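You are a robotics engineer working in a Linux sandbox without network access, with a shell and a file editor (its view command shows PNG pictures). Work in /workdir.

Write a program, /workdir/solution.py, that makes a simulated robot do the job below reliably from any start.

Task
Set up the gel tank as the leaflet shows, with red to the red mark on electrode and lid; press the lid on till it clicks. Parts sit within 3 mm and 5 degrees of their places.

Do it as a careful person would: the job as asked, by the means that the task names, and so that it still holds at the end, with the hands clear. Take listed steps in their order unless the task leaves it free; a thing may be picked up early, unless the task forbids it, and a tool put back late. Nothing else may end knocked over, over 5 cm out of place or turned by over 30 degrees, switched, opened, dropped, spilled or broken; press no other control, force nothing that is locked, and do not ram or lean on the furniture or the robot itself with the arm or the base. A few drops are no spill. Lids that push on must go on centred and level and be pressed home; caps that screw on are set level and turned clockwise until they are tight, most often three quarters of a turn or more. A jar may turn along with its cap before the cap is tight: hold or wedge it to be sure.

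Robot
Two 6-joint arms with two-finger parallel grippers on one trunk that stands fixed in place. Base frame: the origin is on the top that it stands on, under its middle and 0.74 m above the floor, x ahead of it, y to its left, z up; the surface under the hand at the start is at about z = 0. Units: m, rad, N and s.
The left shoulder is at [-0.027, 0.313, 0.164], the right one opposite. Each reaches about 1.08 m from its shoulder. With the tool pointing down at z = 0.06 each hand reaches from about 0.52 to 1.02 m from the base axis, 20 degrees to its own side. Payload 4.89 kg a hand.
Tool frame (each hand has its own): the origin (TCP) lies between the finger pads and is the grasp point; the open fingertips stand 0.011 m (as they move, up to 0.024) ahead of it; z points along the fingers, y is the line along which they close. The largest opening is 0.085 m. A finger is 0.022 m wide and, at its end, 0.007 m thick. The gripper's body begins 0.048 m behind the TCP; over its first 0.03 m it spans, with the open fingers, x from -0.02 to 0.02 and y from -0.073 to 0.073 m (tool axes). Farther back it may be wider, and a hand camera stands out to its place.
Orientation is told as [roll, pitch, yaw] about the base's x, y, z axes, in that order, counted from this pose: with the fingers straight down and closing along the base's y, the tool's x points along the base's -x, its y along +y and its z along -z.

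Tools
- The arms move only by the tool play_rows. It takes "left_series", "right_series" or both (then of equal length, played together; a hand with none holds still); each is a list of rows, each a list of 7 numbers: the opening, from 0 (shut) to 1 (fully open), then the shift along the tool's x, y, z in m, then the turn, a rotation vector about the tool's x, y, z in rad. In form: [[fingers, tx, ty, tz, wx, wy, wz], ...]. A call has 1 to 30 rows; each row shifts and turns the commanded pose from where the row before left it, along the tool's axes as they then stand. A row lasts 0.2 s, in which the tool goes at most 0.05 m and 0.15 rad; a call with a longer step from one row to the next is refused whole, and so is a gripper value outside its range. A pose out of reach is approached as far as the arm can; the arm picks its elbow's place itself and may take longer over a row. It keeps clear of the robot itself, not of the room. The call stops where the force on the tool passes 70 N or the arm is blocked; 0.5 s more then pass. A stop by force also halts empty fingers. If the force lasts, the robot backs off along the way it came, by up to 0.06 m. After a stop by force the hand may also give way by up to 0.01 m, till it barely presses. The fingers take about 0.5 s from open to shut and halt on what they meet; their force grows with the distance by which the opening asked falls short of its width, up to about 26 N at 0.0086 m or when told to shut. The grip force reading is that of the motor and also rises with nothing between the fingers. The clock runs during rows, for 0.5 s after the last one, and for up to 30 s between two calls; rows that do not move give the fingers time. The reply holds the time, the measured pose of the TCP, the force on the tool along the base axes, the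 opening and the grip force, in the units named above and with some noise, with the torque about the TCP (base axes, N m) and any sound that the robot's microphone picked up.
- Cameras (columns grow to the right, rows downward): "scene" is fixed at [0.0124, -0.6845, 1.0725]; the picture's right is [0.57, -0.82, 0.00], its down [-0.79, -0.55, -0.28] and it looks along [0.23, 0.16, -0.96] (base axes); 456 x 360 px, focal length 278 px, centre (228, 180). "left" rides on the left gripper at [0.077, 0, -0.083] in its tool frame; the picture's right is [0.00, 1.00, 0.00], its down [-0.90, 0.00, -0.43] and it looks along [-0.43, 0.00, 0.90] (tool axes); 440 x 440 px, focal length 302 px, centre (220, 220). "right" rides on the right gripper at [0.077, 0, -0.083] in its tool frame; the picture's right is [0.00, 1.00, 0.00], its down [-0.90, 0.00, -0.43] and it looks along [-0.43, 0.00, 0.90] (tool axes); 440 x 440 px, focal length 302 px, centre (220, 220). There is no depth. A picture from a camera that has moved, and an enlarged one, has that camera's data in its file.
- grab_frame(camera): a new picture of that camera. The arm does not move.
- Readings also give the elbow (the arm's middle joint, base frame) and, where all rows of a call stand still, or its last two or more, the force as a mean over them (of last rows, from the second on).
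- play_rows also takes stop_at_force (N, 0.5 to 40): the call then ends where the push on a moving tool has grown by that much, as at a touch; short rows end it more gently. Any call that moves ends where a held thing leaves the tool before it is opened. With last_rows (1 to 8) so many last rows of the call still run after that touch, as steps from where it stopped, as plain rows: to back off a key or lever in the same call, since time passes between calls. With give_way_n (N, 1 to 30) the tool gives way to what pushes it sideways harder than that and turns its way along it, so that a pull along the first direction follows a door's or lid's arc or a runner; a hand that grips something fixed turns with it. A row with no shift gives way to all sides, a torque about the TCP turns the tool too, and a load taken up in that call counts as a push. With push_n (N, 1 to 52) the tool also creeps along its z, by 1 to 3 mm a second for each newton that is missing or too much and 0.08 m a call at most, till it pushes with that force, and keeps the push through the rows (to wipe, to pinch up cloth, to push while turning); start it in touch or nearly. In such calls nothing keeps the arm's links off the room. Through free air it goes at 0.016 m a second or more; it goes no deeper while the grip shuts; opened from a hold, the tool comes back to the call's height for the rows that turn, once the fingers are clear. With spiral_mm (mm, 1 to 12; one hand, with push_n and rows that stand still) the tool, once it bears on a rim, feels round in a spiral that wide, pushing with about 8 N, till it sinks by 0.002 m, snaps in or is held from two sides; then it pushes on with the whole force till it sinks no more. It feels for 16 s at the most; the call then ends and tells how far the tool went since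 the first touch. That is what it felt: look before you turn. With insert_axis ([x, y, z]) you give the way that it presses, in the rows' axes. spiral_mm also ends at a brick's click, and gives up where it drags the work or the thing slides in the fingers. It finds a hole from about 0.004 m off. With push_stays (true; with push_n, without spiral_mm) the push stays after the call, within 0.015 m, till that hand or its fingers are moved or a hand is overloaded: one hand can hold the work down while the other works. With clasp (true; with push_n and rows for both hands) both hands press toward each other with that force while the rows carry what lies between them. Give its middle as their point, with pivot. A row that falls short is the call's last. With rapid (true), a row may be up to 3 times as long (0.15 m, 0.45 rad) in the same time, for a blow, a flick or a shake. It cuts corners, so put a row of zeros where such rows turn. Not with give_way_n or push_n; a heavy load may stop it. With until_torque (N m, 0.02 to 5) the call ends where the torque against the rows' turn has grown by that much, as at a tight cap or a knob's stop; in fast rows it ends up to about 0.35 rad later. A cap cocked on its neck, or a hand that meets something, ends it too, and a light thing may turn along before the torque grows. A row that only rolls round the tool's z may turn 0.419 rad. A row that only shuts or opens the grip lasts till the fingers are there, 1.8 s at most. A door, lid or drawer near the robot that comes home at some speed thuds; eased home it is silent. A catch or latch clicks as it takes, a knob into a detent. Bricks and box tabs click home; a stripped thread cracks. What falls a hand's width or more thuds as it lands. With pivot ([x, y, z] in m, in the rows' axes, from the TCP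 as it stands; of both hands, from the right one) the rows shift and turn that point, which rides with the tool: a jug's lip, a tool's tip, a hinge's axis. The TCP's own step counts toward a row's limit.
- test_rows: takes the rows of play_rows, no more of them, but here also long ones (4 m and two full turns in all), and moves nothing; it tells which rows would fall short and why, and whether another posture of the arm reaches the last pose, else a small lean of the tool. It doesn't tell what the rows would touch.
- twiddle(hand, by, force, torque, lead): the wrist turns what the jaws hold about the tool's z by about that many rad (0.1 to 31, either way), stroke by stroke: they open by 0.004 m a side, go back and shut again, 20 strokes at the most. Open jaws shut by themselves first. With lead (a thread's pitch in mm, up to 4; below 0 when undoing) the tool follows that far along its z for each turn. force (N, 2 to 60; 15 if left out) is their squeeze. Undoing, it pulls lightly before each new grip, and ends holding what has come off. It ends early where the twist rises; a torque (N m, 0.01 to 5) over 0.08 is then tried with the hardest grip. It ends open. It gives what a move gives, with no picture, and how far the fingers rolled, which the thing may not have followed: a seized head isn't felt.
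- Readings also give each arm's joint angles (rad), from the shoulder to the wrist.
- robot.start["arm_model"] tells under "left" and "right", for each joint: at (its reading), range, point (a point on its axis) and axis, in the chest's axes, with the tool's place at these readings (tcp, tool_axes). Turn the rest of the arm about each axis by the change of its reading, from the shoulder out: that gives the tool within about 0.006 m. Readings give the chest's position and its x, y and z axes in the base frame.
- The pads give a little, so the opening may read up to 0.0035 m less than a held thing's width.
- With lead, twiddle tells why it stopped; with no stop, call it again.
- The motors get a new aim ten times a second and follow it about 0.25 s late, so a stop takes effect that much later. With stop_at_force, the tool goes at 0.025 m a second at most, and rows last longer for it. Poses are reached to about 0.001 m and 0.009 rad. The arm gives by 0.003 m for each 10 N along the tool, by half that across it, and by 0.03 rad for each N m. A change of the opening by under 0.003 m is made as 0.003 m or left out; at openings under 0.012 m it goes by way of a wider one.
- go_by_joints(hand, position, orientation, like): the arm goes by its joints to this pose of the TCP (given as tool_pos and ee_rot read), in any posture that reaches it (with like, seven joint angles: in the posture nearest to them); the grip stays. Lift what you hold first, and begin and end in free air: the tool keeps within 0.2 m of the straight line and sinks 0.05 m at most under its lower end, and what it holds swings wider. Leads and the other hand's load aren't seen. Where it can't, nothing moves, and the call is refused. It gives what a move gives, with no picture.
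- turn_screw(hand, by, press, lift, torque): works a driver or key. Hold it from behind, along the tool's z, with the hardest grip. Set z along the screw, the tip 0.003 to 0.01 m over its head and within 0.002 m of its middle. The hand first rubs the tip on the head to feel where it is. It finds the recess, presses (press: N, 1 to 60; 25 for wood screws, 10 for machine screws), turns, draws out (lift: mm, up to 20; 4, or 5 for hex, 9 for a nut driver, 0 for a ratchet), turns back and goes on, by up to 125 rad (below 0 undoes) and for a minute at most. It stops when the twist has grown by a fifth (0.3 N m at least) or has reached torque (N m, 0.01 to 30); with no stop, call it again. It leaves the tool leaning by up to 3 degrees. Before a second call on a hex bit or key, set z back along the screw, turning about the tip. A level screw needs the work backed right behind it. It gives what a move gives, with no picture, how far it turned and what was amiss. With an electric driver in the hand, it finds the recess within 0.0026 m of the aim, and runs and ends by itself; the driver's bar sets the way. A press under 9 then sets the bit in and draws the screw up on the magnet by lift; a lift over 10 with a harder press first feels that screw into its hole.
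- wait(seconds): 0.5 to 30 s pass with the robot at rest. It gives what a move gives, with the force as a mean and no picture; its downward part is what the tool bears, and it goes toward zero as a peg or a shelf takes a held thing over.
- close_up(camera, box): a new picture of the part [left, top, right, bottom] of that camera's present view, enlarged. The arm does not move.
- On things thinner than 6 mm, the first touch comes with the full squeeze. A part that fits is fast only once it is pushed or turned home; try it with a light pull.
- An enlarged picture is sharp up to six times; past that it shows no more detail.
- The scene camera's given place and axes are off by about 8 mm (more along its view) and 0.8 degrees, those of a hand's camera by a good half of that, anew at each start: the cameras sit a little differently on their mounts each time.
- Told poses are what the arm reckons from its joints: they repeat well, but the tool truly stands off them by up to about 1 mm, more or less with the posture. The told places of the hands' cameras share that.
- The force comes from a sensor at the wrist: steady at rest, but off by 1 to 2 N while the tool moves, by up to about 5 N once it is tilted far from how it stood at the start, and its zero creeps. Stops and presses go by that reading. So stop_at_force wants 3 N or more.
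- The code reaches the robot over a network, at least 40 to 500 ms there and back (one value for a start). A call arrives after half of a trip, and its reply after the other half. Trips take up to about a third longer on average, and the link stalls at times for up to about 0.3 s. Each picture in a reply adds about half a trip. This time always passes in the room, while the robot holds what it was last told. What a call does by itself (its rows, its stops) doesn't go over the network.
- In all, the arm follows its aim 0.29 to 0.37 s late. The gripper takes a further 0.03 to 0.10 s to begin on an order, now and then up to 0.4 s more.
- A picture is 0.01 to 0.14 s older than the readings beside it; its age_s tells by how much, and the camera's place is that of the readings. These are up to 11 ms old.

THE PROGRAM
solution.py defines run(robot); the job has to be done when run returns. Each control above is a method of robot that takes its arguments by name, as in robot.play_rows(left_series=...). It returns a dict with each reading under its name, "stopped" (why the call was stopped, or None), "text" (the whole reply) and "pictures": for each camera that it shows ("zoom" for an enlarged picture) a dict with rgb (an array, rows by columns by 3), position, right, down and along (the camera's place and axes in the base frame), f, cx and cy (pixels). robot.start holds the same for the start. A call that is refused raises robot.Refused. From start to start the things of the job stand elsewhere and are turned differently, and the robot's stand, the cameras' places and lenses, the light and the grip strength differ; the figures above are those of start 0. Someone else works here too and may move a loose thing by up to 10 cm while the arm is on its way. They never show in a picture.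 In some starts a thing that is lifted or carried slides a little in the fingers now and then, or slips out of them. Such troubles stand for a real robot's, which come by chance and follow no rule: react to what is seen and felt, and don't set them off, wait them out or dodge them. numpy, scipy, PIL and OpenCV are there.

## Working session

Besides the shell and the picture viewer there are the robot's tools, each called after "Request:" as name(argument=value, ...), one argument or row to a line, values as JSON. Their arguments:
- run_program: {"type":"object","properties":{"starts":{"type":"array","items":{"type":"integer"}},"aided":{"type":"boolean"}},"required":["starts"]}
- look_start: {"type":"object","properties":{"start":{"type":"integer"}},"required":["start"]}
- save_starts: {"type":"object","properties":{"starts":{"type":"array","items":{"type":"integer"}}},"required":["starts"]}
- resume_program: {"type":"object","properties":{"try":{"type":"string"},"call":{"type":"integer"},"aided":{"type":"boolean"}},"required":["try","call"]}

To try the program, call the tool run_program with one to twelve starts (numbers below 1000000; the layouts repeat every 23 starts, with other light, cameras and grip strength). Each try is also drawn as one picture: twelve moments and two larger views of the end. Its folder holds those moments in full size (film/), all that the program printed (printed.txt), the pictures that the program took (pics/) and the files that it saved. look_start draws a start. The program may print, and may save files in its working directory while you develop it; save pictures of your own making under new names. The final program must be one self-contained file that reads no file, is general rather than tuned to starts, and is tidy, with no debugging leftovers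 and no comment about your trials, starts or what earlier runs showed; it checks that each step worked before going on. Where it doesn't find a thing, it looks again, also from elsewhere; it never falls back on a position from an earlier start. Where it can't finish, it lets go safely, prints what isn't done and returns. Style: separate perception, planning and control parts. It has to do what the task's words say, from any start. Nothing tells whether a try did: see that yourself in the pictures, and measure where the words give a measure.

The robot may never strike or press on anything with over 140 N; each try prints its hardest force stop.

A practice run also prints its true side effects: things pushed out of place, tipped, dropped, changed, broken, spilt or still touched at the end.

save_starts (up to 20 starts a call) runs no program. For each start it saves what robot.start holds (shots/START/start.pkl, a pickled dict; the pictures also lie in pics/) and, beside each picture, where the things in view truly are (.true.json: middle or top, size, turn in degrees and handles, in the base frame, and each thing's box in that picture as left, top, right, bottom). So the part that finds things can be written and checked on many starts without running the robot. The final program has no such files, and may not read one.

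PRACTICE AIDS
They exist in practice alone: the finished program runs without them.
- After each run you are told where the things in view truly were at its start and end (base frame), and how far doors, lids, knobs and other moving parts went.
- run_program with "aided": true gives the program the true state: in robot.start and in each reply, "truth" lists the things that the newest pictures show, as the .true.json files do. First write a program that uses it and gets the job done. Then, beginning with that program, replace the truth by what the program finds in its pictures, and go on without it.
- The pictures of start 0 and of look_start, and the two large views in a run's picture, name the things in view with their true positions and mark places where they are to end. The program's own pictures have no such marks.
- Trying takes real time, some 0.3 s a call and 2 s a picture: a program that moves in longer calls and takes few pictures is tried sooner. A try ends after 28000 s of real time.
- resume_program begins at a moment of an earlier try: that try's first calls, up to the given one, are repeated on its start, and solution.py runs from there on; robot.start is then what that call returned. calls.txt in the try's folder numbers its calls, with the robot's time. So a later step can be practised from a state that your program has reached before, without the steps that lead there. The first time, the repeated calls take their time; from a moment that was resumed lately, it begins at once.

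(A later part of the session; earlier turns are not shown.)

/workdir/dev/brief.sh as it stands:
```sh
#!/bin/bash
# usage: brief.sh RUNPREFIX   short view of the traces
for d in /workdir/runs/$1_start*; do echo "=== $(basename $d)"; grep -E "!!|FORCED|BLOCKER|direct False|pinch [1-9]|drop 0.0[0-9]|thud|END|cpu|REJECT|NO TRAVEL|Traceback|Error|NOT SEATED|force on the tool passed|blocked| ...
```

Request:
run_program(
  starts=[162,166,130,141,160,131,123,172,121,142,163,122],
  aided=true,
)

```text
start 162: the program ran to its end; ended at 485 s after 254 calls; force stops 0; side effects: none; picture: runs/022_start162/film.png
truly, at the start (base frame, m): gel tank middle [0.63, 0.283, 0.024], turned 133.0 degrees; gel carrier middle [0.503, 0.197, 0.018], turned 163.0 degrees; black electrode plate middle [0.238, 0.153, 0.038], turned 45.0 degrees; red electrode plate middle [0.268, 0.183, 0.038], turned 45.0 degrees; casting gate middle [0.298, 0.213, 0.025], turned 45.0 degrees; casting gate middle [0.327, 0.243, 0.025], turned 45.0 degrees; green well comb middle [0.786, 0.546, 0.028], turned 45.0 degrees; yellow well comb middle [0.727, 0.486, 0.028], turned 45.0 degrees; purple well comb middle [0.757, 0.516, 0.028], turned 45.0 degrees; safety lid middle [0.652, 0.699, 0.032], turned 1.0 degrees; gel tank leaflet middle [0.359, 0.51, 0.133], turned 41.0 degrees
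truly, at the end (base frame, m): gel tank middle [0.63, 0.283, 0.024], turned 133.0 degrees; gel carrier middle [0.631, 0.283, 0.044], turned 133.0 degrees; black electrode plate middle [0.697, 0.211, 0.048], turned 133.0 degrees; red electrode plate middle [0.564, 0.355, 0.048], turned 133.0 degrees; casting gate middle [0.591, 0.325, 0.047], turned 133.0 degrees; casting gate middle [0.669, 0.241, 0.047], turned -48.0 degrees; green well comb middle [0.65, 0.263, 0.054], turned -47.0 degrees; yellow well comb middle [0.63, 0.283, 0.054], turned -47.0 degrees; purple well comb middle [0.611, 0.304, 0.054], turned -47.0 degrees; safety lid middle [0.63, 0.283, 0.072], turned 133.0 degrees; gel tank leaflet middle [0.36, 0.51, 0.133], turned 39.0 degrees
Looking again: the second gate slipped out of the fingers.
The gel tank is set up and its lid has clicked.

start 166: the program ran to its end; ended at 424 s after 223 calls; force stops 0; side effects: none; picture: runs/022_start166/film.png
truly, at the start (base frame, m): gel tank middle [0.798, 0.369, 0.024], turned 100.0 degrees; gel carrier middle [0.3, 0.443, 0.018], turned 12.0 degrees; black electrode plate middle [0.38, 0.295, 0.038], turned 45.0 degrees; red electrode plate middle [0.409, 0.325, 0.038], turned 45.0 degrees; casting gate middle [0.439, 0.354, 0.025], turned 45.0 degrees; casting gate middle [0.469, 0.384, 0.025], turned 45.0 degrees; green well comb middle [0.928, 0.687, 0.028], turned 45.0 degrees; yellow well comb middle [0.868, 0.628, 0.028], turned 45.0 degrees; purple well comb middle [0.898, 0.658, 0.028], turned 45.0 degrees; safety lid middle [0.904, 0.819, 0.032], turned -140.0 degrees; gel tank leaflet middle [0.505, 0.673, 0.133], turned 50.0 degrees
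truly, at the end (base frame, m): gel tank middle [0.8, 0.37, 0.024], turned 99.0 degrees; gel carrier middle [0.8, 0.369, 0.044], turned -81.0 degrees; black electrode plate middle [0.816, 0.273, 0.048], turned 99.0 degrees; red electrode plate middle [0.783, 0.466, 0.048], turned 100.0 degrees; casting gate middle [0.791, 0.426, 0.047], turned 100.0 degrees; casting gate middle [0.81, 0.313, 0.047], turned 99.0 degrees; green well comb middle [0.806, 0.341, 0.054], turned 99.0 degrees; yellow well comb middle [0.8, 0.369, 0.054], turned 99.0 degrees; purple well comb middle [0.796, 0.397, 0.054], turned 100.0 degrees; safety lid middle [0.8, 0.37, 0.072], turned 100.0 degrees; gel tank leaflet middle [0.505, 0.673, 0.133], turned 50.0 degrees
The gel tank is set up and its lid has clicked.

start 130: the program ran to its end; ended at 517 s after 291 calls; force stops 0; side effects: none; picture: runs/022_start130/film.png
truly, at the start (base frame, m): gel tank middle [0.299, -0.539, 0.024], turned -125.0 degrees; gel carrier middle [0.183, -0.259, 0.018], turned -76.0 degrees; black electrode plate middle [0.34, -0.177, 0.038], turned -90.0 degrees; red electrode plate middle [0.34, -0.219, 0.038], turned -90.0 degrees; casting gate middle [0.34, -0.261, 0.025], turned -90.0 degrees; casting gate middle [0.34, -0.303, 0.025], turned -90.0 degrees; green well comb middle [0.23, -0.842, 0.028], turned -90.0 degrees; yellow well comb middle [0.23, -0.758, 0.028], turned -90.0 degrees; purple well comb middle [0.23, -0.8, 0.028], turned -90.0 degrees; safety lid middle [0.492, -0.87, 0.032], turned -114.0 degrees; scrap dish middle [0.29, 0.1, 0.013], turned -90.0 degrees
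truly, at the end (base frame, m): gel tank middle [0.298, -0.539, 0.024], turned -125.0 degrees; gel carrier middle [0.299, -0.539, 0.044], turned -125.0 degrees; black electrode plate middle [0.354, -0.458, 0.048], turned -125.0 degrees; red electrode plate middle [0.242, -0.618, 0.048], turned -125.0 degrees; casting gate middle [0.265, -0.585, 0.047], turned -125.0 degrees; casting gate middle [0.33, -0.492, 0.047], turned -125.0 degrees; green well comb middle [0.315, -0.516, 0.054], turned -125.0 degrees; yellow well comb middle [0.299, -0.539, 0.054], turned -125.0 degrees; purple well comb middle [0.283, -0.562, 0.054], turned -125.0 degrees; safety lid middle [0.298, -0.539, 0.072], turned -125.0 degrees; gel tank leaflet middle [0.539, -0.506, 0.133], turned -86.0 degrees; electrode cover middle [0.27, 0.4, 0.1], turned -90.0 degrees
Looking again: the red electrode slipped out of the fingers.
Looking again: the yellow comb slipped out of the fingers.
The gel tank is set up and its lid has clicked.

start 141: the program ran to its end; ended at 381 s after 220 calls; force stops 0; side effects: none; picture: runs/022_start141/film.png
truly, at the start (base frame, m): gel tank middle [0.614, 0.258, 0.024], turned 75.0 degrees; gel carrier middle [0.308, 0.047, 0.018], turned -8.0 degrees; black electrode plate middle [0.238, 0.153, 0.038], turned 45.0 degrees; red electrode plate middle [0.268, 0.183, 0.038], turned 45.0 degrees; casting gate middle [0.298, 0.213, 0.025], turned 45.0 degrees; casting gate middle [0.327, 0.243, 0.025], turned 45.0 degrees; green well comb middle [0.786, 0.546, 0.028], turned 45.0 degrees; yellow well comb middle [0.727, 0.486, 0.028], turned 45.0 degrees; purple well comb middle [0.757, 0.516, 0.028], turned 45.0 degrees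; safety lid middle [0.61, 0.537, 0.032], turned -129.0 degrees; gel tank leaflet middle [0.364, 0.547, 0.133], turned 50.0 degrees
truly, at the end (base frame, m): gel tank middle [0.614, 0.258, 0.024], turned 75.0 degrees; gel carrier middle [0.614, 0.258, 0.044], turned 74.0 degrees; black electrode plate middle [0.588, 0.163, 0.048], turned 75.0 degrees; red electrode plate middle [0.639, 0.352, 0.048], turned 75.0 degrees; casting gate middle [0.598, 0.203, 0.047], turned 74.0 degrees; casting gate middle [0.629, 0.313, 0.047], turned 75.0 degrees; green well comb middle [0.606, 0.231, 0.054], turned 75.0 degrees; yellow well comb middle [0.614, 0.258, 0.054], turned 75.0 degrees; purple well comb middle [0.622, 0.285, 0.054], turned 74.0 degrees; safety lid middle [0.614, 0.258, 0.072], turned 75.0 degrees; gel tank leaflet middle [0.364, 0.547, 0.133], turned 50.0 degrees
The gel tank is set up and its lid has clicked.

start 160: the program ran to its end; ended at 424 s after 268 calls; force stops 0; side effects: none; picture: runs/022_start160/film.png
truly, at the start (base frame, m): gel tank middle [0.552, 0.327, 0.024], turned 88.0 degrees; gel carrier middle [0.406, 0.13, 0.018], turned 47.0 degrees; black electrode plate middle [0.238, 0.153, 0.038], turned 45.0 degrees; red electrode plate middle [0.268, 0.183, 0.038], turned 45.0 degrees; casting gate middle [0.298, 0.213, 0.025], turned 45.0 degrees; casting gate middle [0.327, 0.243, 0.025], turned 45.0 degrees; green well comb middle [0.786, 0.546, 0.028], turned 45.0 degrees; yellow well comb middle [0.727, 0.486, 0.028], turned 45.0 degrees; purple well comb middle [0.757, 0.516, 0.028], turned 45.0 degrees; safety lid middle [0.721, 0.685, 0.032], turned -129.0 degrees; gel tank leaflet middle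 [0.388, 0.534, 0.133], turned 46.0 degrees
truly, at the end (base frame, m): gel tank middle [0.552, 0.327, 0.024], turned 88.0 degrees; gel carrier middle [0.552, 0.327, 0.044], turned 88.0 degrees; black electrode plate middle [0.549, 0.229, 0.048], turned 88.0 degrees; red electrode plate middle [0.554, 0.425, 0.048], turned 88.0 degrees; casting gate middle [0.553, 0.384, 0.047], turned 88.0 degrees; casting gate middle [0.55, 0.271, 0.047], turned 88.0 degrees; green well comb middle [0.551, 0.299, 0.054], turned 88.0 degrees; yellow well comb middle [0.552, 0.327, 0.054], turned 88.0 degrees; purple well comb middle [0.553, 0.354, 0.054], turned 88.0 degrees; safety lid middle [0.552, 0.327, 0.072], turned 88.0 degrees; gel tank leaflet middle [0.388, 0.534, 0.133], turned 46.0 degrees
The gel tank is set up and its lid has clicked.

start 131: the program ran to its end; ended at 382 s after 217 calls; force stops 0; side effects: none; picture: runs/022_start131/film.png
truly, at the start (base frame, m): gel tank middle [0.522, 0.19, 0.024], turned 72.0 degrees; gel carrier middle [0.399, 0.325, 0.018], turned -78.0 degrees; black electrode plate middle [0.238, 0.153, 0.038], turned 45.0 degrees; red electrode plate middle [0.268, 0.183, 0.038], turned 45.0 degrees; casting gate middle [0.298, 0.213, 0.025], turned 45.0 degrees; casting gate middle [0.327, 0.243, 0.025], turned 45.0 degrees; green well comb middle [0.786, 0.546, 0.028], turned 45.0 degrees; yellow well comb middle [0.727, 0.486, 0.028], turned 45.0 degrees; purple well comb middle [0.757, 0.516, 0.028], turned 45.0 degrees; safety lid middle [0.551, 0.549, 0.032], turned 43.0 degrees; gel tank leaflet middle [0.312, 0.589, 0.133], turned 37.0 degrees
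truly, at the end (base frame, m): gel tank middle [0.522, 0.19, 0.024], turned 72.0 degrees; gel carrier middle [0.522, 0.191, 0.044], turned -108.0 degrees; black electrode plate middle [0.492, 0.097, 0.048], turned 72.0 degrees; red electrode plate middle [0.552, 0.284, 0.048], turned 73.0 degrees; casting gate middle [0.539, 0.245, 0.047], turned 72.0 degrees; casting gate middle [0.505, 0.136, 0.047], turned 73.0 degrees; green well comb middle [0.514, 0.164, 0.054], turned 73.0 degrees; yellow well comb middle [0.523, 0.19, 0.054], turned 72.0 degrees; purple well comb middle [0.531, 0.217, 0.054], turned 73.0 degrees; safety lid middle [0.522, 0.19, 0.072], turned 72.0 degrees
The gel tank is set up and its lid has clicked.

start 123: the program ran to its end; ended at 386 s after 217 calls; force stops 0; side effects: none; picture: runs/022_start123/film.png
truly, at the start (base frame, m): gel tank middle [0.607, 0.321, 0.024], turned -20.0 degrees; gel carrier middle [0.427, 0.149, 0.018], turned 172.0 degrees; black electrode plate middle [0.238, 0.153, 0.038], turned 45.0 degrees; red electrode plate middle [0.268, 0.183, 0.038], turned 45.0 degrees; casting gate middle [0.298, 0.213, 0.025], turned 45.0 degrees; casting gate middle [0.327, 0.243, 0.025], turned 45.0 degrees; green well comb middle [0.786, 0.546, 0.028], turned 45.0 degrees; yellow well comb middle [0.727, 0.486, 0.028], turned 45.0 degrees; purple well comb middle [0.757, 0.516, 0.028], turned 45.0 degrees; safety lid middle [0.679, 0.609, 0.032], turned -135.0 degrees; gel tank leaflet middle [0.373, 0.635, 0.133], turned 44.0 degrees
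truly, at the end (base frame, m): gel tank middle [0.607, 0.321, 0.024], turned -20.0 degrees; gel carrier middle [0.607, 0.321, 0.044], turned 160.0 degrees; black electrode plate middle [0.515, 0.354, 0.048], turned 160.0 degrees; red electrode plate middle [0.7, 0.288, 0.048], turned -20.0 degrees; casting gate middle [0.661, 0.302, 0.047], turned -20.0 degrees; casting gate middle [0.554, 0.341, 0.047], turned -20.0 degrees; green well comb middle [0.581, 0.331, 0.054], turned -20.0 degrees; yellow well comb middle [0.607, 0.322, 0.054], turned -20.0 degrees; purple well comb middle [0.633, 0.312, 0.054], turned -20.0 degrees; safety lid middle [0.607, 0.321, 0.072], turned -20.0 degrees; gel tank leaflet middle [0.373, 0.635, 0.133], turned 44.0 degrees
The gel tank is set up and its lid has clicked.

start 172: the program ran to its end; ended at 449 s after 226 calls; force stops 0; side effects: none; picture: runs/022_start172/film.png
truly, at the start (base frame, m): gel tank middle [0.109, -0.658, 0.024], turned 178.0 degrees; gel carrier middle [0.35, -0.592, 0.018], turned 84.0 degrees; black electrode plate middle [0.29, -0.227, 0.038], turned -90.0 degrees; red electrode plate middle [0.29, -0.269, 0.038], turned -90.0 degrees; casting gate middle [0.29, -0.311, 0.025], turned -90.0 degrees; casting gate middle [0.29, -0.353, 0.025], turned -90.0 degrees; green well comb middle [0.18, -0.892, 0.028], turned -90.0 degrees; yellow well comb middle [0.18, -0.808, 0.028], turned -90.0 degrees; purple well comb middle [0.18, -0.85, 0.028], turned -90.0 degrees; safety lid middle [0.301, -0.849, 0.032], turned -92.0 degrees; gel tank leaflet middle [0.498, -0.565, 0.133], turned -90.0 degrees; crusted electrode middle [0.37, 0.15, 0.023], turned -90.0 degrees
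truly, at the end (base frame, m): gel tank middle [0.109, -0.657, 0.024], turned 178.0 degrees; gel carrier middle [0.109, -0.656, 0.044], turned -2.0 degrees; black electrode plate middle [0.207, -0.66, 0.048], turned 177.0 degrees; red electrode plate middle [0.011, -0.652, 0.048], turned 178.0 degrees; casting gate middle [0.166, -0.658, 0.047], turned 177.0 degrees; casting gate middle [0.052, -0.654, 0.047], turned 177.0 degrees; green well comb middle [0.138, -0.657, 0.054], turned 177.0 degrees; yellow well comb middle [0.109, -0.656, 0.054], turned 178.0 degrees; purple well comb middle [0.081, -0.655, 0.054], turned 178.0 degrees; safety lid middle [0.109, -0.657, 0.072], turned 178.0 degrees; clamp bar middle [0.22, 0.35, 0.105], turned -90.0 degrees; electrode cover middle [0.22, 0.35, 0.1], turned -90.0 degrees
Looking again: the carrier is not where it was.
The gel tank is set up and its lid has clicked.

start 121: the program ran to its end; ended at 474 s after 270 calls; force stops 0; side effects: none; picture: runs/022_start121/film.png
truly, at the start (base frame, m): gel tank middle [0.279, -0.504, 0.024], turned 18.0 degrees; gel carrier middle [0.215, -0.283, 0.018], turned -161.0 degrees; black electrode plate middle [0.34, -0.177, 0.038], turned -90.0 degrees; red electrode plate middle [0.34, -0.219, 0.038], turned -90.0 degrees; casting gate middle [0.34, -0.261, 0.025], turned -90.0 degrees; casting gate middle [0.34, -0.303, 0.025], turned -90.0 degrees; green well comb middle [0.23, -0.842, 0.028], turned -90.0 degrees; yellow well comb middle [0.23, -0.758, 0.028], turned -90.0 degrees; purple well comb middle [0.23, -0.8, 0.028], turned -90.0 degrees; safety lid middle [0.393, -0.869, 0.032], turned 136.0 degrees; scrap dish middle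 [0.29, 0.1, 0.013], turned -90.0 degrees; crusted electrode middle [0.42, 0.2, 0.023], turned -90.0 degrees
truly, at the end (base frame, m): gel tank middle [0.279, -0.504, 0.024], turned 19.0 degrees; gel carrier middle [0.279, -0.504, 0.044], turned -162.0 degrees; black electrode plate middle [0.187, -0.535, 0.048], turned 19.0 degrees; red electrode plate middle [0.373, -0.473, 0.048], turned -161.0 degrees; casting gate middle [0.226, -0.522, 0.047], turned -161.0 degrees; casting gate middle [0.333, -0.485, 0.047], turned -161.0 degrees; green well comb middle [0.253, -0.513, 0.054], turned -161.0 degrees; yellow well comb middle [0.279, -0.505, 0.054], turned -162.0 degrees; purple well comb middle [0.306, -0.495, 0.054], turned 18.0 degrees; safety lid middle [0.279, -0.504, 0.072], turned 19.0 degrees; gel tank leaflet middle [0.56, -0.436, 0.133], turned -84.0 degrees
Looking again: the lid is not where it was.
Looking again: the lid slipped out of the fingers.
The gel tank is set up and its lid has clicked.

start 142: the program ran to its end; ended at 381 s after 217 calls; force stops 0; side effects: none; picture: runs/022_start142/film.png
truly, at the start (base frame, m): gel tank middle [0.619, 0.269, 0.024], turned 157.0 degrees; gel carrier middle [0.115, 0.157, 0.018], turned 126.0 degrees; black electrode plate middle [0.238, 0.153, 0.038], turned 45.0 degrees; red electrode plate middle [0.268, 0.183, 0.038], turned 45.0 degrees; casting gate middle [0.298, 0.213, 0.025], turned 45.0 degrees; casting gate middle [0.327, 0.243, 0.025], turned 45.0 degrees; green well comb middle [0.786, 0.546, 0.028], turned 45.0 degrees; yellow well comb middle [0.727, 0.486, 0.028], turned 45.0 degrees; purple well comb middle [0.757, 0.516, 0.028], turned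 45.0 degrees; safety lid middle [0.629, 0.555, 0.032], turned 49.0 degrees; gel tank leaflet middle [0.414, 0.639, 0.133], turned 57.0 degrees
truly, at the end (base frame, m): gel tank middle [0.619, 0.269, 0.024], turned 157.0 degrees; gel carrier middle [0.62, 0.269, 0.044], turned 157.0 degrees; black electrode plate middle [0.709, 0.23, 0.048], turned 157.0 degrees; red electrode plate middle [0.529, 0.306, 0.048], turned -23.0 degrees; casting gate middle [0.567, 0.291, 0.047], turned -23.0 degrees; casting gate middle [0.672, 0.247, 0.047], turned -23.0 degrees; green well comb middle [0.646, 0.258, 0.054], turned -23.0 degrees; yellow well comb middle [0.62, 0.269, 0.054], turned -23.0 degrees; purple well comb middle [0.594, 0.279, 0.054], turned -23.0 degrees; safety lid middle [0.619, 0.269, 0.072], turned 157.0 degrees; gel tank leaflet middle [0.414, 0.639, 0.133], turned 57.0 degrees
The gel tank is set up and its lid has clicked.

start 163: the program ran to its end; ended at 1028 s after 441 calls; force stops 0; side effects: none; picture: runs/022_start163/film.png
truly, at the start (base frame, m): gel tank middle [0.237, -0.574, 0.024], turned 89.0 degrees; gel carrier middle [0.383, -0.399, 0.018], turned -130.0 degrees; black electrode plate middle [0.34, -0.177, 0.038], turned -90.0 degrees; red electrode plate middle [0.34, -0.219, 0.038], turned -90.0 degrees; casting gate middle [0.34, -0.261, 0.025], turned -90.0 degrees; casting gate middle [0.34, -0.303, 0.025], turned -90.0 degrees; green well comb middle [0.23, -0.842, 0.028], turned -90.0 degrees; yellow well comb middle [0.23, -0.758, 0.028], turned -90.0 degrees; purple well comb middle [0.23, -0.8, 0.028], turned -90.0 degrees; safety lid middle [0.393, -0.789, 0.032], turned 92.0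 degrees; crusted electrode middle [0.42, 0.2, 0.023], turned -90.0 degrees; scrap dish middle [0.29, 0.1, 0.013], turned -90.0 degrees
truly, at the end (base frame, m): gel tank middle [0.235, -0.574, 0.024], turned 88.0 degrees; gel carrier middle [0.235, -0.575, 0.044], turned -92.0 degrees; black electrode plate middle [0.233, -0.672, 0.048], turned -91.0 degrees; red electrode plate middle [0.238, -0.476, 0.048], turned -92.0 degrees; casting gate middle [0.233, -0.631, 0.047], turned -91.0 degrees; casting gate middle [0.237, -0.517, 0.047], turned -92.0 degrees; green well comb middle [0.235, -0.603, 0.054], turned -92.0 degrees; yellow well comb middle [0.235, -0.575, 0.054], turned -92.0 degrees; purple well comb middle [0.236, -0.546, 0.054], turned -91.0 degrees; safety lid middle [0.235, -0.574, 0.072], turned 88.0 degrees; gel tank leaflet middle [0.574, -0.457, 0.133], turned -93.0 degrees
Looking again: the yellow comb slipped out of the fingers.
Looking again: the yellow comb slipped out of the fingers.
Looking again: the yellow comb slipped out of the fingers.
Looking again: the way to the yellow comb is not free.
Looking again: the way to the yellow comb is not free.
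Looking again: the way to the yellow comb is not free.
Looking again: the way to the yellow comb is not free.
Looking again: the way to the yellow comb is not free.
The gel tank is set up and its lid has clicked.

start 122: the program ran to its end; ended at 469 s after 228 calls; force stops 0; side effects: none; picture: runs/022_start122/film.png
truly, at the start (base frame, m): gel tank middle [0.283, -0.581, 0.024], turned 25.0 degrees; gel carrier middle [0.223, -0.136, 0.018], turned 75.0 degrees; black electrode plate middle [0.34, -0.177, 0.038], turned -90.0 degrees; red electrode plate middle [0.34, -0.219, 0.038], turned -90.0 degrees; casting gate middle [0.34, -0.261, 0.025], turned -90.0 degrees; casting gate middle [0.34, -0.303, 0.025], turned -90.0 degrees; green well comb middle [0.23, -0.842, 0.028], turned -90.0 degrees; yellow well comb middle [0.23, -0.758, 0.028], turned -90.0 degrees; purple well comb middle [0.23, -0.8, 0.028], turned -90.0 degrees; safety lid middle [0.38, -0.913, 0.032], turned 132.0 degrees; scrap dish middle [0.29, 0.1, 0.013], turned -90.0 degrees; crusted electrode middle [0.42, 0.2, 0.023], turned -90.0 degrees; clamp nut middle [0.27, 0.312, 0.12], turned -90.0 degrees
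truly, at the end (base frame, m): gel tank middle [0.283, -0.581, 0.024], turned 25.0 degrees; gel carrier middle [0.283, -0.581, 0.044], turned 24.0 degrees; black electrode plate middle [0.194, -0.621, 0.048], turned -156.0 degrees; red electrode plate middle [0.372, -0.54, 0.048], turned -156.0 degrees; casting gate middle [0.334, -0.557, 0.047], turned -156.0 degrees; casting gate middle [0.231, -0.604, 0.047], turned -156.0 degrees; green well comb middle [0.257, -0.592, 0.054], turned -156.0 degrees; yellow well comb middle [0.283, -0.58, 0.054], turned -156.0 degrees; purple well comb middle [0.308, -0.569, 0.054], turned -156.0 degrees; safety lid middle [0.283, -0.581, 0.072], turned 25.0 degrees; gel tank leaflet middle [0.59, -0.476, 0.133], turned -83.0 degrees; clamp nut middle [0.27, 0.312, 0.12], turned -90.0 degrees; reference electrode middle [0.27, 0.344, 0.076], turned -90.0 degrees
The gel tank is set up and its lid has clicked.
```

```bash
cd /workdir && dev/brief.sh 022 170 | grep -v END | head -120; grep -n "> shift yellow" -A400 runs/022_start163/trace.txt | grep -v " pic " | cut -c1-190 | head -170
```

```text
=== 022_start121
 390.6   REJECT lid 0.11/138 moved 1.7mm 0.1deg err [-24.3  57.    0.1] yaw 136.8/137.0 tilt 0.0/0
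 390.6   !! Setback the lid is not where it was
 412.4   !! Setback the lid slipped out of the fingers
 473.8 cpu 47 calls 270 pics 68
=== 022_start122
 468.4 cpu 37 calls 228 pics 55
=== 022_start123
 385.6 cpu 35 calls 217 pics 52
=== 022_start130
 132.2   !! Setback the red electrode slipped out of the fingers
 146.9  NOT SEATED red electrode [-387.6 -144.3   -9.8]
 391.8   !! Setback the yellow comb slipped out of the fingers
 405.4  NOT SEATED yellow comb [218.8  67.9 -27.1]
 516.3 cpu 54 calls 291 pics 75
=== 022_start131
 382.0 cpu 35 calls 217 pics 52
=== 022_start141
 381.1 cpu 36 calls 220 pics 54
=== 022_start142
 380.6 cpu 37 calls 217 pics 52
=== 022_start160
  15.7  REJECT leaflet 0.27/38 at [527.  513.4   0. ] 
 423.6 cpu 37 calls 268 pics 67
=== 022_start162
 247.8   !! Setback the second gate slipped out of the fingers
 264.9  NOT SEATED second gate [219.9 250.  -21.6]
 484.6 cpu 42 calls 254 pics 64
=== 022_start163
 295.7   !! Setback the yellow comb slipped out of the fingers
 298.6   NO TRAVEL to [  47.8 -661.6  306.2] from [ 265.5 -757.7  370. ]
 317.1  NOT SEATED yellow comb [-183.9   -0.4  -26.5]
 331.2   !! Setback the yellow comb slipped out of the fingers
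 333.8   NO TRAVEL to [  48.9 -659.8  306.2] from [ 265.9 -755.4  370.3]
 351.6  NOT SEATED yellow comb [-183.6   -0.1  -26.6]
 368.7   !! Setback the yellow comb slipped out of the fingers
 385.9  NOT SEATED yellow comb [-147.4    0.2  -49.5]
 394.1   = direct False pinch 1 merit 0.008 drop 0.0 tilt 25/30 tip [ 4.   0.  33.5]
 441.4  NOT SEATED yellow comb [-296.2  111.   -50.9]
 441.4   = direct True pinch 1 merit -0.028 drop 0.008 tilt 45/45 tip [ 6.3  0.  34.2]
 441.4   NO TRAVEL to [  59.3 -842.2   58.7] from [ 137.1 -876.8   65.9]
 441.4   !! Setback the way to the yellow comb is not free
 447.1   NO TRAVEL to [  12.  -712.7  306.2] from [ 201.4 -800.6  357.1]
 463.5  NOT SEATED yellow comb [-296.9  111.1  -51.9]
 475.0   = direct False pinch 1 merit 0.006 drop 0.0 tilt 22/23 tip [ 2.7  0.  34.2]
 524.0  NOT SEATED yellow comb [-190.2   89.9  -51. ]
 524.0   = direct True pinch 1 merit -0.028 drop 0.008 tilt 45/45 tip [ 6.3  0.  34.2]
 524.0   NO TRAVEL to [  77.8 -757.7   58.6] from [ 163.  -763.9   66. ]
 524.0   !! Setback the way to the yellow comb is not free
 531.8   NO TRAVEL to [  12.7 -656.6  320.7] from [ 197.1 -766.   369.9]
 548.9   NO TRAVEL to [  61.9 -698.   165.8] from [ 189.7 -798.7  183.6]
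 548.9   NO TRAVEL to [  40.1 -745.1  165.8] from [ 189.7 -798.7  183.6]
 563.5  NOT SEATED yellow comb [-190.7   90.1  -51.8]
 576.1   = direct False pinch 1 merit -0.003 drop 0.0 tilt 22/23 tip [ 2.7  0.  34.2]
 628.2  NOT SEATED yellow comb [-237.8  178.9  -50.9]
 628.2   = direct True pinch 1 merit -0.028 drop 0.008 tilt 45/45 tip [ 6.3  0.  34.2]
 628.2   NO TRAVEL to [ -12.5 -804.2   58.6] from [  72.7 -808.2   65.7]
 628.2   !! Setback the way to the yellow comb is not free
 635.7   NO TRAVEL to [ -82.8 -709.2  320.7] from [ 147.5 -742.7  356.8]
 635.7   NO TRAVEL to [ -98.3 -693.   306.3] from [ 147.5 -742.7  356.8]
 635.7   NO TRAVEL to [ -43.8 -704.6  336.2] from [ 147.5 -742.7  356.8]
 635.7   NO TRAVEL to [ -22.7 -747.7  225.6] from [ 147.5 -742.7  356.8]
 635.7   NO TRAVEL to [-104.2 -701.7  306.2] from [ 147.5 -742.7  356.8]
 635.7   NO TRAVEL to [  14.7 -693.2  215.7] from [ 147.5 -742.7  356.8]
 653.3   NO TRAVEL to [ -32.4 -749.2  165.7] from [ 104.  -779.5  182.7]
 653.3   NO TRAVEL to [   7.9 -716.5  165.7] from [ 104.  -779.5  182.7]
 653.3   NO TRAVEL to [ -23.  -761.5  173.9] from [ 104.  -779.5  182.7]
 653.3   NO TRAVEL to [ -37.9 -758.3  165.9] from [ 104.  -779.5  182.7]
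 653.3   NO TRAVEL to [  -1.4 -721.6  165.9] from [ 104.  -779.5  182.7]
 653.3   NO TRAVEL to [ -51.2 -808.4  165.9] from [ 104.  -779.5  182.7]
 653.3   NO TRAVEL to [ -32.4 -749.2  165.7] from [ 104.  -779.5  182.7]
 653.3   NO TRAVEL to [   7.9 -716.5  165.7] from [ 104.  -779.5  182.7]
 653.3   NO TRAVEL to [ -23.  -761.5  173.9] from [ 104.  -779.5  182.7]
 653.3   NO TRAVEL to [ -37.9 -758.3  165.9] from [ 104.  -779.5  182.7]
 653.3   NO TRAVEL to [  -1.4 -721.6  165.9] from [ 104.  -779.5  182.7]
 653.3   NO TRAVEL to [ -51.2 -808.4  165.9] from [ 104.  -779.5  182.7]
 653.3  NOT SEATED yellow comb [-238.3  178.9  -51.6]
 681.3   = direct False pinch 1 merit 0.001 drop 0.0 tilt 15/15 tip [ 1.3  0.  25.4]
 681.3   NO TRAVEL to [  27.6 -806.4   71.1] from [ 138.  -739.5  429.5]
 681.3   !! Setback the way to the yellow comb is not free
 704.9   NO TRAVEL to [ -47.7 -669.6  320.7] from [ 163.2 -769.   356.5]
 704.9   NO TRAVEL to [-120.2 -735.4  306.3] from [ 163.2 -769.   356.5]
 704.9   NO TRAVEL to [-101.4 -747.6  320.7] from [ 163.2 -769.   356.5]
 704.9   NO TRAVEL to [ -64.5 -734.2  336.2] from [ 163.2 -769.   356.5]
 704.9   NO TRAVEL to [  -9.  -676.5  336.2] from [ 163.2 -769.   356.5]
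 704.9   NO TRAVEL to [  37.8 -628.9  320.7] from [ 163.2 -769.   356.5]
 719.7   NO TRAVEL to [ -12.7 -728.3  163.8] from [ 109.6 -796.4  181.4]
 719.7   NO TRAVEL to [ -20.6 -735.4  164. ] from [ 109.6 -796.4  181.4]
 719.7   NO TRAVEL to [  -7.2 -742.8  172. ] from [ 109.6 -796.4  181.4]
 719.7   NO TRAVEL to [ -47.7 -779.5  164. ] from [ 109.6 -796.4  181.4]
 719.7   NO TRAVEL to [ -44.4 -769.4  163.8] from [ 109.6 -796.4  181.4]
 719.7   NO TRAVEL to [ -32.5 -779.2  172. ] from [ 109.6 -796.4  181.4]
 719.7   NO TRAVEL to [ -12.7 -728.3  163.8] from [ 109.6 -796.4  181.4]
 719.7   NO TRAVEL to [ -20.6 -735.4  164. ] from [ 109.6 -796.4  181.4]
 719.7   NO TRAVEL to [  -7.2 -742.8  172. ] from [ 109.6 -796.4  181.4]
 719.7   NO TRAVEL to [ -47.7 -779.5  164. ] from [ 109.6 -796.4  181.4]
 719.7   NO TRAVEL to [ -44.4 -769.4  163.8] from [ 109.6 -796.4  181.4]
 719.7   NO TRAVEL to [ -32.5 -779.2  172. ] from [ 109.6 -796.4  181.4]
 719.7  NOT SEATED yellow comb [-238.3  178.8  -51.6]
 748.6   = direct False pinch 1 merit -0.003 drop 0.0 tilt 22/23 tip [ 2.7  0.  34.2]
 798.5  NOT SEATED yellow comb [-263.7   92.7  -50.5]
 798.5   = direct True pinch 1 merit -0.028 drop 0.008 tilt 45/45 tip [ 6.3  0.  34.2]
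 798.5   NO TRAVEL to [  73.7 -825.5   59. ] from [ 158.1 -838.8   66. ]
 798.5   !! Setback the way to the yellow comb is not free
 805.9   NO TRAVEL to [  -5.8 -713.2  306.2] from [ 192.9 -844.2  370.1]
 824.1  NOT SEATED yellow comb [-263.5   92.5  -51.6]
 832.9   = direct False pinch 1 merit 0.007 drop 0.0 tilt 0/0 tip [-1.5  0.  28. ]
 892.1  NOT SEATED yellow comb [-361.1   46.9  -52.3]
 892.1   = direct True pinch 1 merit -0.029 drop 0.008 tilt 45/45 tip [ 6.3  0.  34.2]
 978.2   = direct True pinch 1 merit 0.043 drop 0.0 tilt 22/23 tip [ 0.   6.2 53.2]
1027.9 cpu 270 calls 441 pics 121
=== 022_start166
 424.0 cpu 44 calls 223 pics 54
=== 022_start172
 169.9   REJECT carrier 0.04/350 moved 1.9mm 0.2deg err [ 24.  -69.    0.1] yaw 83.4/84.0 tilt 0.0/0
 169.9   !! Setback the carrier is not where it was
 178.6  NOT SEATED carrier [-209.4 -145.8  -26.1]
 448.9 cpu 45 calls 226 pics 57
140: 278.6 > shift yellow comb #144
141- 278.6  > plan yellow comb #144
142- 278.6   = direct True pinch 0 merit 0.064 drop 0.0 tilt 15/15 tip [ 0.   3.2 21.3]
143- 278.6  > take yellow comb #144
145- 283.9   accept yellow comb 0.99/44 moved 0.5mm 0.2deg err [-1.3  0.2  0. ] yaw 89.8/-90.0 tilt 0.0/0
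146- 292.6     #152 play_rows STOP stopped in row 5 (right hand): the held thing left the tool; the commanded pose is now the measured one  F [ 1.3  0.  -1.1] gap 0.0
147- 295.7   !! Setback the yellow comb slipped out of the fingers
148- 295.7  > put_back #153
149- 295.7  > search_for yellow comb #153
151- 298.6   NO TRAVEL to [  47.8 -661.6  306.2] from [ 265.5 -757.7  370. ]
153- 305.3   > hunt yellow comb #157
154- 305.3    accept yellow comb 0.87/127 moved 0.9mm 179.7deg err [-0.9  0.1  0.6] yaw -90.0/-90.0 tilt 1.3/0
155- 305.3    = True
159- 317.1   accept yellow comb 0.74/195 moved 1.4mm 1.3deg err [-0.4  0.  -0.5] yaw -90.0/-90.0 tilt 0.0/0
160- 317.1  NOT SEATED yellow comb [-183.9   -0.4  -26.5]
161: 317.1 > shift yellow comb #163
162- 317.1  > plan yellow comb #163
163- 317.1   = direct True pinch 0 merit 0.064 drop 0.0 tilt 15/15 tip [ 0.  -3.2 21.3]
164- 317.1  > take yellow comb #163
166- 320.4   accept yellow comb 0.99/44 moved 0.7mm 0.1deg err [-1.1  0.1 -0.5] yaw -90.1/-90.0 tilt 0.0/0
167- 331.2   !! Setback the yellow comb slipped out of the fingers
168- 331.2  > put_back #171
169- 331.2  > search_for yellow comb #171
171- 333.8   NO TRAVEL to [  48.9 -659.8  306.2] from [ 265.9 -755.4  370.3]
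173- 340.4   > hunt yellow comb #175
174- 340.4    accept yellow comb 0.89/115 moved 0.5mm 0.7deg err [-1.2 -0.  -0.9] yaw -90.3/-90.0 tilt 0.6/0
175- 340.4    = True
179- 351.6   accept yellow comb 0.72/198 moved 0.7mm 0.7deg err [-0.7  0.3 -0.7] yaw -90.0/-90.0 tilt 0.0/0
180- 351.6  NOT SEATED yellow comb [-183.6   -0.1  -26.6]
181: 351.6 > shift yellow comb #181
182- 351.6  > plan yellow comb #181
183- 351.6   = direct True pinch 0 merit 0.064 drop 0.0 tilt 15/15 tip [ 0.  -3.2 21.3]
184- 351.6  > take yellow comb #181
186- 354.9   accept yellow comb 0.99/44 moved 0.6mm 0.1deg err [-1.3  0.3 -0.6] yaw -90.2/-90.0 tilt 0.0/0
187- 365.6  > insert #189
188- 365.6     #190 play_rows STOP stopped in row 5 (right hand): the held thing left the tool; the commanded pose is now the measured one  F [ 1.1 -1.   0.1] gap 0.0
189- 368.7   !! Setback the yellow comb slipped out of the fingers
190- 368.7  > put_back #191
191- 368.7  > search_for yellow comb #191
194- 374.6   > hunt yellow comb #195
195- 374.6    accept yellow comb 0.78/71 moved 105.5mm 122.4deg err [-0.8 -1.4 -0.1] yaw 62.3/90.0 tilt 94.5/95
196- 374.6    = True
200- 385.9   accept yellow comb 0.56/94 moved 1.3mm 2.5deg err [-0.1 -0.5  0.4] yaw 92.4/90.0 tilt 94.6/95
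201- 385.9  NOT SEATED yellow comb [-147.4    0.2  -49.5]
202: 385.9 > shift yellow comb #201
203- 385.9  > plan yellow comb #201
206- 394.1   = direct False pinch 1 merit 0.008 drop 0.0 tilt 25/30 tip [ 4.   0.  33.5]
207- 394.1  > take yellow comb #205
209- 409.6   accept yellow comb 0.64/52 moved 0.2mm 0.1deg err [ 0.2 -0.6  0.4] yaw 92.3/90.0 tilt 94.6/95
210- 416.8   > feel_for_floor #211
211- 416.8      #212 play_rows STOP stopped in row 6 (right hand): the force on the tool changed by as much as was asked; the commanded pose now l  F [ 0.3 -0.3  1.2] gap 0.06
212- 424.2  > set_down #215
215- 427.9   in hand yellow comb 0.72/74 shift [4.6 0.7 0.7] [-0.  -0.1  0. ] err [-0.4  1.4  2.4] yaw 69.0/62.0 tilt 90.0/90
216- 430.3   > lower #219
217- 432.6      #222 play_rows STOP stopped in row 18 (right hand): the force on the tool changed by as much as was asked; the commanded pose now   F [ 0.5 -1.3  0.8] gap 0.056
218- 436.8    = height 3.9
220- 441.4  accept yellow comb 0.77/52 moved 2.6mm 0.4deg err [-0.7  0.7  0. ] yaw 19.2/-24.0 tilt 89.9/90
221- 441.4  NOT SEATED yellow comb [-296.2  111.   -50.9]
222: 441.4 > shift yellow comb #226
223- 441.4  > plan yellow comb #226
224- 441.4   = direct True pinch 1 merit -0.028 drop 0.008 tilt 45/45 tip [ 6.3  0.  34.2]
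225- 441.4  > take yellow comb #226
226- 441.4   NO TRAVEL to [  59.3 -842.2   58.7] from [ 137.1 -876.8   65.9]
227- 441.4   !! Setback the way to the yellow comb is not free
228- 441.4  > put_back #226
229- 441.4  > search_for yellow comb #226
231- 447.1   NO TRAVEL to [  12.  -712.7  306.2] from [ 201.4 -800.6  357.1]
233- 450.9   > hunt yellow comb #230
234- 450.9    accept yellow comb 0.91/122 moved 1.1mm 0.8deg err [-0.9 -0.2  0.1] yaw -156.4/-24.0 tilt 90.4/90
235- 450.9    = True
239- 463.5   accept yellow comb 0.84/185 moved 1.3mm 0.5deg err [-0.9 -0.  -1. ] yaw -123.3/-24.0 tilt 90.0/90
240- 463.5  NOT SEATED yellow comb [-296.9  111.1  -51.9]
241: 463.5 > shift yellow comb #236
242- 463.5  > plan yellow comb #236
245- 475.0   = direct False pinch 1 merit 0.006 drop 0.0 tilt 22/23 tip [ 2.7  0.  34.2]
246- 475.0  > take yellow comb #240
248- 494.5   accept yellow comb 0.77/52 moved 0.7mm 0.0deg err [-0.7  0.6 -0.9] yaw -121.9/-24.0 tilt 90.0/90
249- 501.7   > feel_for_floor #246
250- 501.7      #247 play_rows STOP stopped in row 5 (right hand): the force on the tool changed by as much as was asked; the commanded pose now l  F [-0.4 -2.   0.9] gap 0.06
251- 508.7  > set_down #250
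254- 510.4   in hand yellow comb 0.79/110 shift [ 3.   0.  -0.1] [ 0.5 -7.8  0.1] err [-0.2  0.   2.9] yaw 175.1/156.0 tilt 97.7/90
255- 512.8   > lower #254
256- 515.2      #257 play_rows STOP stopped in row 17 (right hand): the force on the tool changed by as much as was asked; the commanded pose now   F [ 0.7 -2.3  0.7] gap 0.056
257- 519.4    = height 2.2
259- 524.0  accept yellow comb 0.81/52 moved 0.6mm 0.5deg err [-0.8  0.  -0. ] yaw -81.0/-4.0 tilt 90.0/90
260- 524.0  NOT SEATED yellow comb [-190.2   89.9  -51. ]
261: 524.0 > shift yellow comb #261
262- 524.0  > plan yellow comb #261
263- 524.0   = direct True pinch 1 merit -0.028 drop 0.008 tilt 45/45 tip [ 6.3  0.  34.2]
264- 524.0  > take yellow comb #261
265- 524.0   NO TRAVEL to [  77.8 -757.7   58.6] from [ 163.  -763.9   66. ]
266- 524.0   !! Setback the way to the yellow comb is not free
267- 524.0  > put_back #261
268- 524.0  > search_for yellow comb #261
270- 531.8   NO TRAVEL to [  12.7 -656.6  320.7] from [ 197.1 -766.   369.9]
272- 538.6   > hunt yellow comb #265
273- 538.6    accept yellow comb 0.93/123 moved 0.7mm 1.6deg err [-1.1 -0.3 -0.3] yaw -155.9/-4.0 tilt 91.3/90
274- 538.6    = True
277- 548.9   NO TRAVEL to [  61.9 -698.   165.8] from [ 189.7 -798.7  183.6]
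278- 548.9   NO TRAVEL to [  40.1 -745.1  165.8] from [ 189.7 -798.7  183.6]
280- 563.5   accept yellow comb 0.82/211 moved 1.1mm 1.5deg err [-1.  -0.4 -0.8] yaw -101.2/-4.0 tilt 90.0/90
281- 563.5  NOT SEATED yellow comb [-190.7   90.1  -51.8]
282: 563.5 > shift yellow comb #272
283- 563.5  > plan yellow comb #272
286- 576.1   = direct False pinch 1 merit -0.003 drop 0.0 tilt 22/23 tip [ 2.7  0.  34.2]
287- 576.1  > take yellow comb #276
289- 598.8   accept yellow comb 0.79/52 moved 0.5mm 0.1deg err [-1.3 -0.  -0.8] yaw -102.4/-4.0 tilt 90.0/90
290- 606.0   > feel_for_floor #282
291- 606.0      #283 play_rows STOP stopped in row 4 (right hand): the force on the tool changed by as much as was asked; the commanded pose now l  F [ 0.4 -1.3  0.9] gap 0.06
292- 612.8  > set_down #286
295- 614.6   in hand yellow comb 0.80/110 shift [ 3.4 -0.  -0. ] [-0.1 -7.8 -0. ] err [-0.6  0.4  2.5] yaw 174.1/47.0 tilt 97.6/90
296- 616.9   > lower #290
297- 619.3      #293 play_rows STOP stopped in row 18 (right hand): the force on the tool changed by as much as was asked; the commanded pose now   F [ 0.7 -1.4  0.8] gap 0.056
298- 623.7    = height 2.5
300- 628.2  accept yellow comb 0.80/52 moved 1.7mm 0.5deg err [-1.  -0.1  0.1] yaw -102.1/-3.0 tilt 90.0/90
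301- 628.2  NOT SEATED yellow comb [-237.8  178.9  -50.9]
302: 628.2 > shift yellow comb #297
303- 628.2  > plan yellow comb #297
304- 628.2   = direct True pinch 1 merit -0.028 drop 0.008 tilt 45/45 tip [ 6.3  0.  34.2]
305- 628.2  > take yellow comb #297
306- 628.2   NO TRAVEL to [ -12.5 -804.2   58.6] from [  72.7 -808.2   65.7]
307- 628.2   !! Setback the way to the yellow comb is not free
308- 628.2  > put_back #297
309- 628.2  > search_for yellow comb #297
311- 635.7   NO TRAVEL to [ -82.8 -709.2  320.7] from [ 147.5 -742.7  356.8]
312- 635.7   NO TRAVEL to [ -98.3 -693.   306.3] from [ 147.5 -742.7  356.8]
313- 635.7   NO TRAVEL to [ -43.8 -704.6  336.2] from [ 147.5 -742.7  356.8]
314- 635.7   NO TRAVEL to [ -22.7 -747.7  225.6] from [ 147.5 -742.7  356.8]
315- 635.7   NO TRAVEL to [-104.2 -701.7  306.2] from [ 147.5 -742.7  356.8]
316- 635.7   NO TRAVEL to [  14.7 -693.2  215.7] from [ 147.5 -742.7  356.8]
317- 635.7   > hunt yellow comb #299
318- 635.7    accept yellow comb 0.94/66 moved 1.2mm 2.0deg err [-1.2 -1.1 -0.4] yaw -141.4/-3.0 tilt 91.5/90
319- 635.7    = True
321- 653.3   NO TRAVEL to [ -32.4 -749.2  165.7] from [ 104.  -779.5  182.7]
322- 653.3   NO TRAVEL to [   7.9 -716.5  165.7] from [ 104.  -779.5  182.7]
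323- 653.3   NO TRAVEL to [ -23.  -761.5  173.9] from [ 104.  -779.5  182.7]
324- 653.3   NO TRAVEL to [ -37.9 -758.3  165.9] from [ 104.  -779.5  182.7]
325- 653.3   NO TRAVEL to [  -1.4 -721.6  165.9] from [ 104.  -779.5  182.7]
326- 653.3   NO TRAVEL to [ -51.2 -808.4  165.9] from [ 104.  -779.5  182.7]
327- 653.3   NO TRAVEL to [ -32.4 -749.2  165.7] from [ 104.  -779.5  182.7]
328- 653.3   NO TRAVEL to [   7.9 -716.5  165.7] from [ 104.  -779.5  182.7]
329- 653.3   NO TRAVEL to [ -23.  -761.5  173.9] from [ 104.  -779.5  182.7]
330- 653.3   NO TRAVEL to [ -37.9 -758.3  165.9] from [ 104.  -779.5  182.7]
331- 653.3   NO TRAVEL to [  -1.4 -721.6  165.9] from [ 104.  -779.5  182.7]
332- 653.3   NO TRAVEL to [ -51.2 -808.4  165.9] from [ 104.  -779.5  182.7]
333- 653.3   accept yellow comb 0.92/63 moved 1.0mm 2.0deg err [-1.  -0.6 -0.6] yaw -112.6/-3.0 tilt 90.0/90
334- 653.3  NOT SEATED yellow comb [-238.3  178.9  -51.6]
335: 653.3 > shift yellow comb #301
336- 653.3  > plan yellow comb #301
339- 681.3   = direct False pinch 1 merit 0.001 drop 0.0 tilt 15/15 tip [ 1.3  0.  25.4]
340- 681.3  > take yellow comb #305
341- 681.3   NO TRAVEL to [  27.6 -806.4   71.1] from [ 138.  -739.5  429.5]
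342- 681.3   !! Setback the way to the yellow comb is not free
343- 681.3  > put_back #305
344- 681.3  > search_for yellow comb #305
346- 704.9   NO TRAVEL to [ -47.7 -669.6  320.7] from [ 163.2 -769.   356.5]
347- 704.9   NO TRAVEL to [-120.2 -735.4  306.3] from [ 163.2 -769.   356.5]
348- 704.9   NO TRAVEL to [-101.4 -747.6  320.7] from [ 163.2 -769.   356.5]
349- 704.9   NO TRAVEL to [ -64.5 -734.2  336.2] from [ 163.2 -769.   356.5]
350- 704.9   NO TRAVEL to [  -9.  -676.5  336.2] from [ 163.2 -769.   356.5]
351- 704.9   NO TRAVEL to [  37.8 -628.9  320.7] from [ 163.2 -769.   356.5]
352- 704.9   > hunt yellow comb #307
353- 704.9    accept yellow comb 0.91/66 moved 1.7mm 0.8deg err [-1.9 -1.1 -2.2] yaw -133.6/-3.0 tilt 90.5/90
354- 704.9    = True
356- 719.7   NO TRAVEL to [ -12.7 -728.3  163.8] from [ 109.6 -796.4  181.4]
357- 719.7   NO TRAVEL to [ -20.6 -735.4  164. ] from [ 109.6 -796.4  181.4]
358- 719.7   NO TRAVEL to [  -7.2 -742.8  172. ] from [ 109.6 -796.4  181.4]
359- 719.7   NO TRAVEL to [ -47.7 -779.5  164. ] from [ 109.6 -796.4  181.4]
360- 719.7   NO TRAVEL to [ -44.4 -769.4  163.8] from [ 109.6 -796.4  181.4]
361- 719.7   NO TRAVEL to [ -32.5 -779.2  172. ] from [ 109.6 -796.4  181.4]
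```

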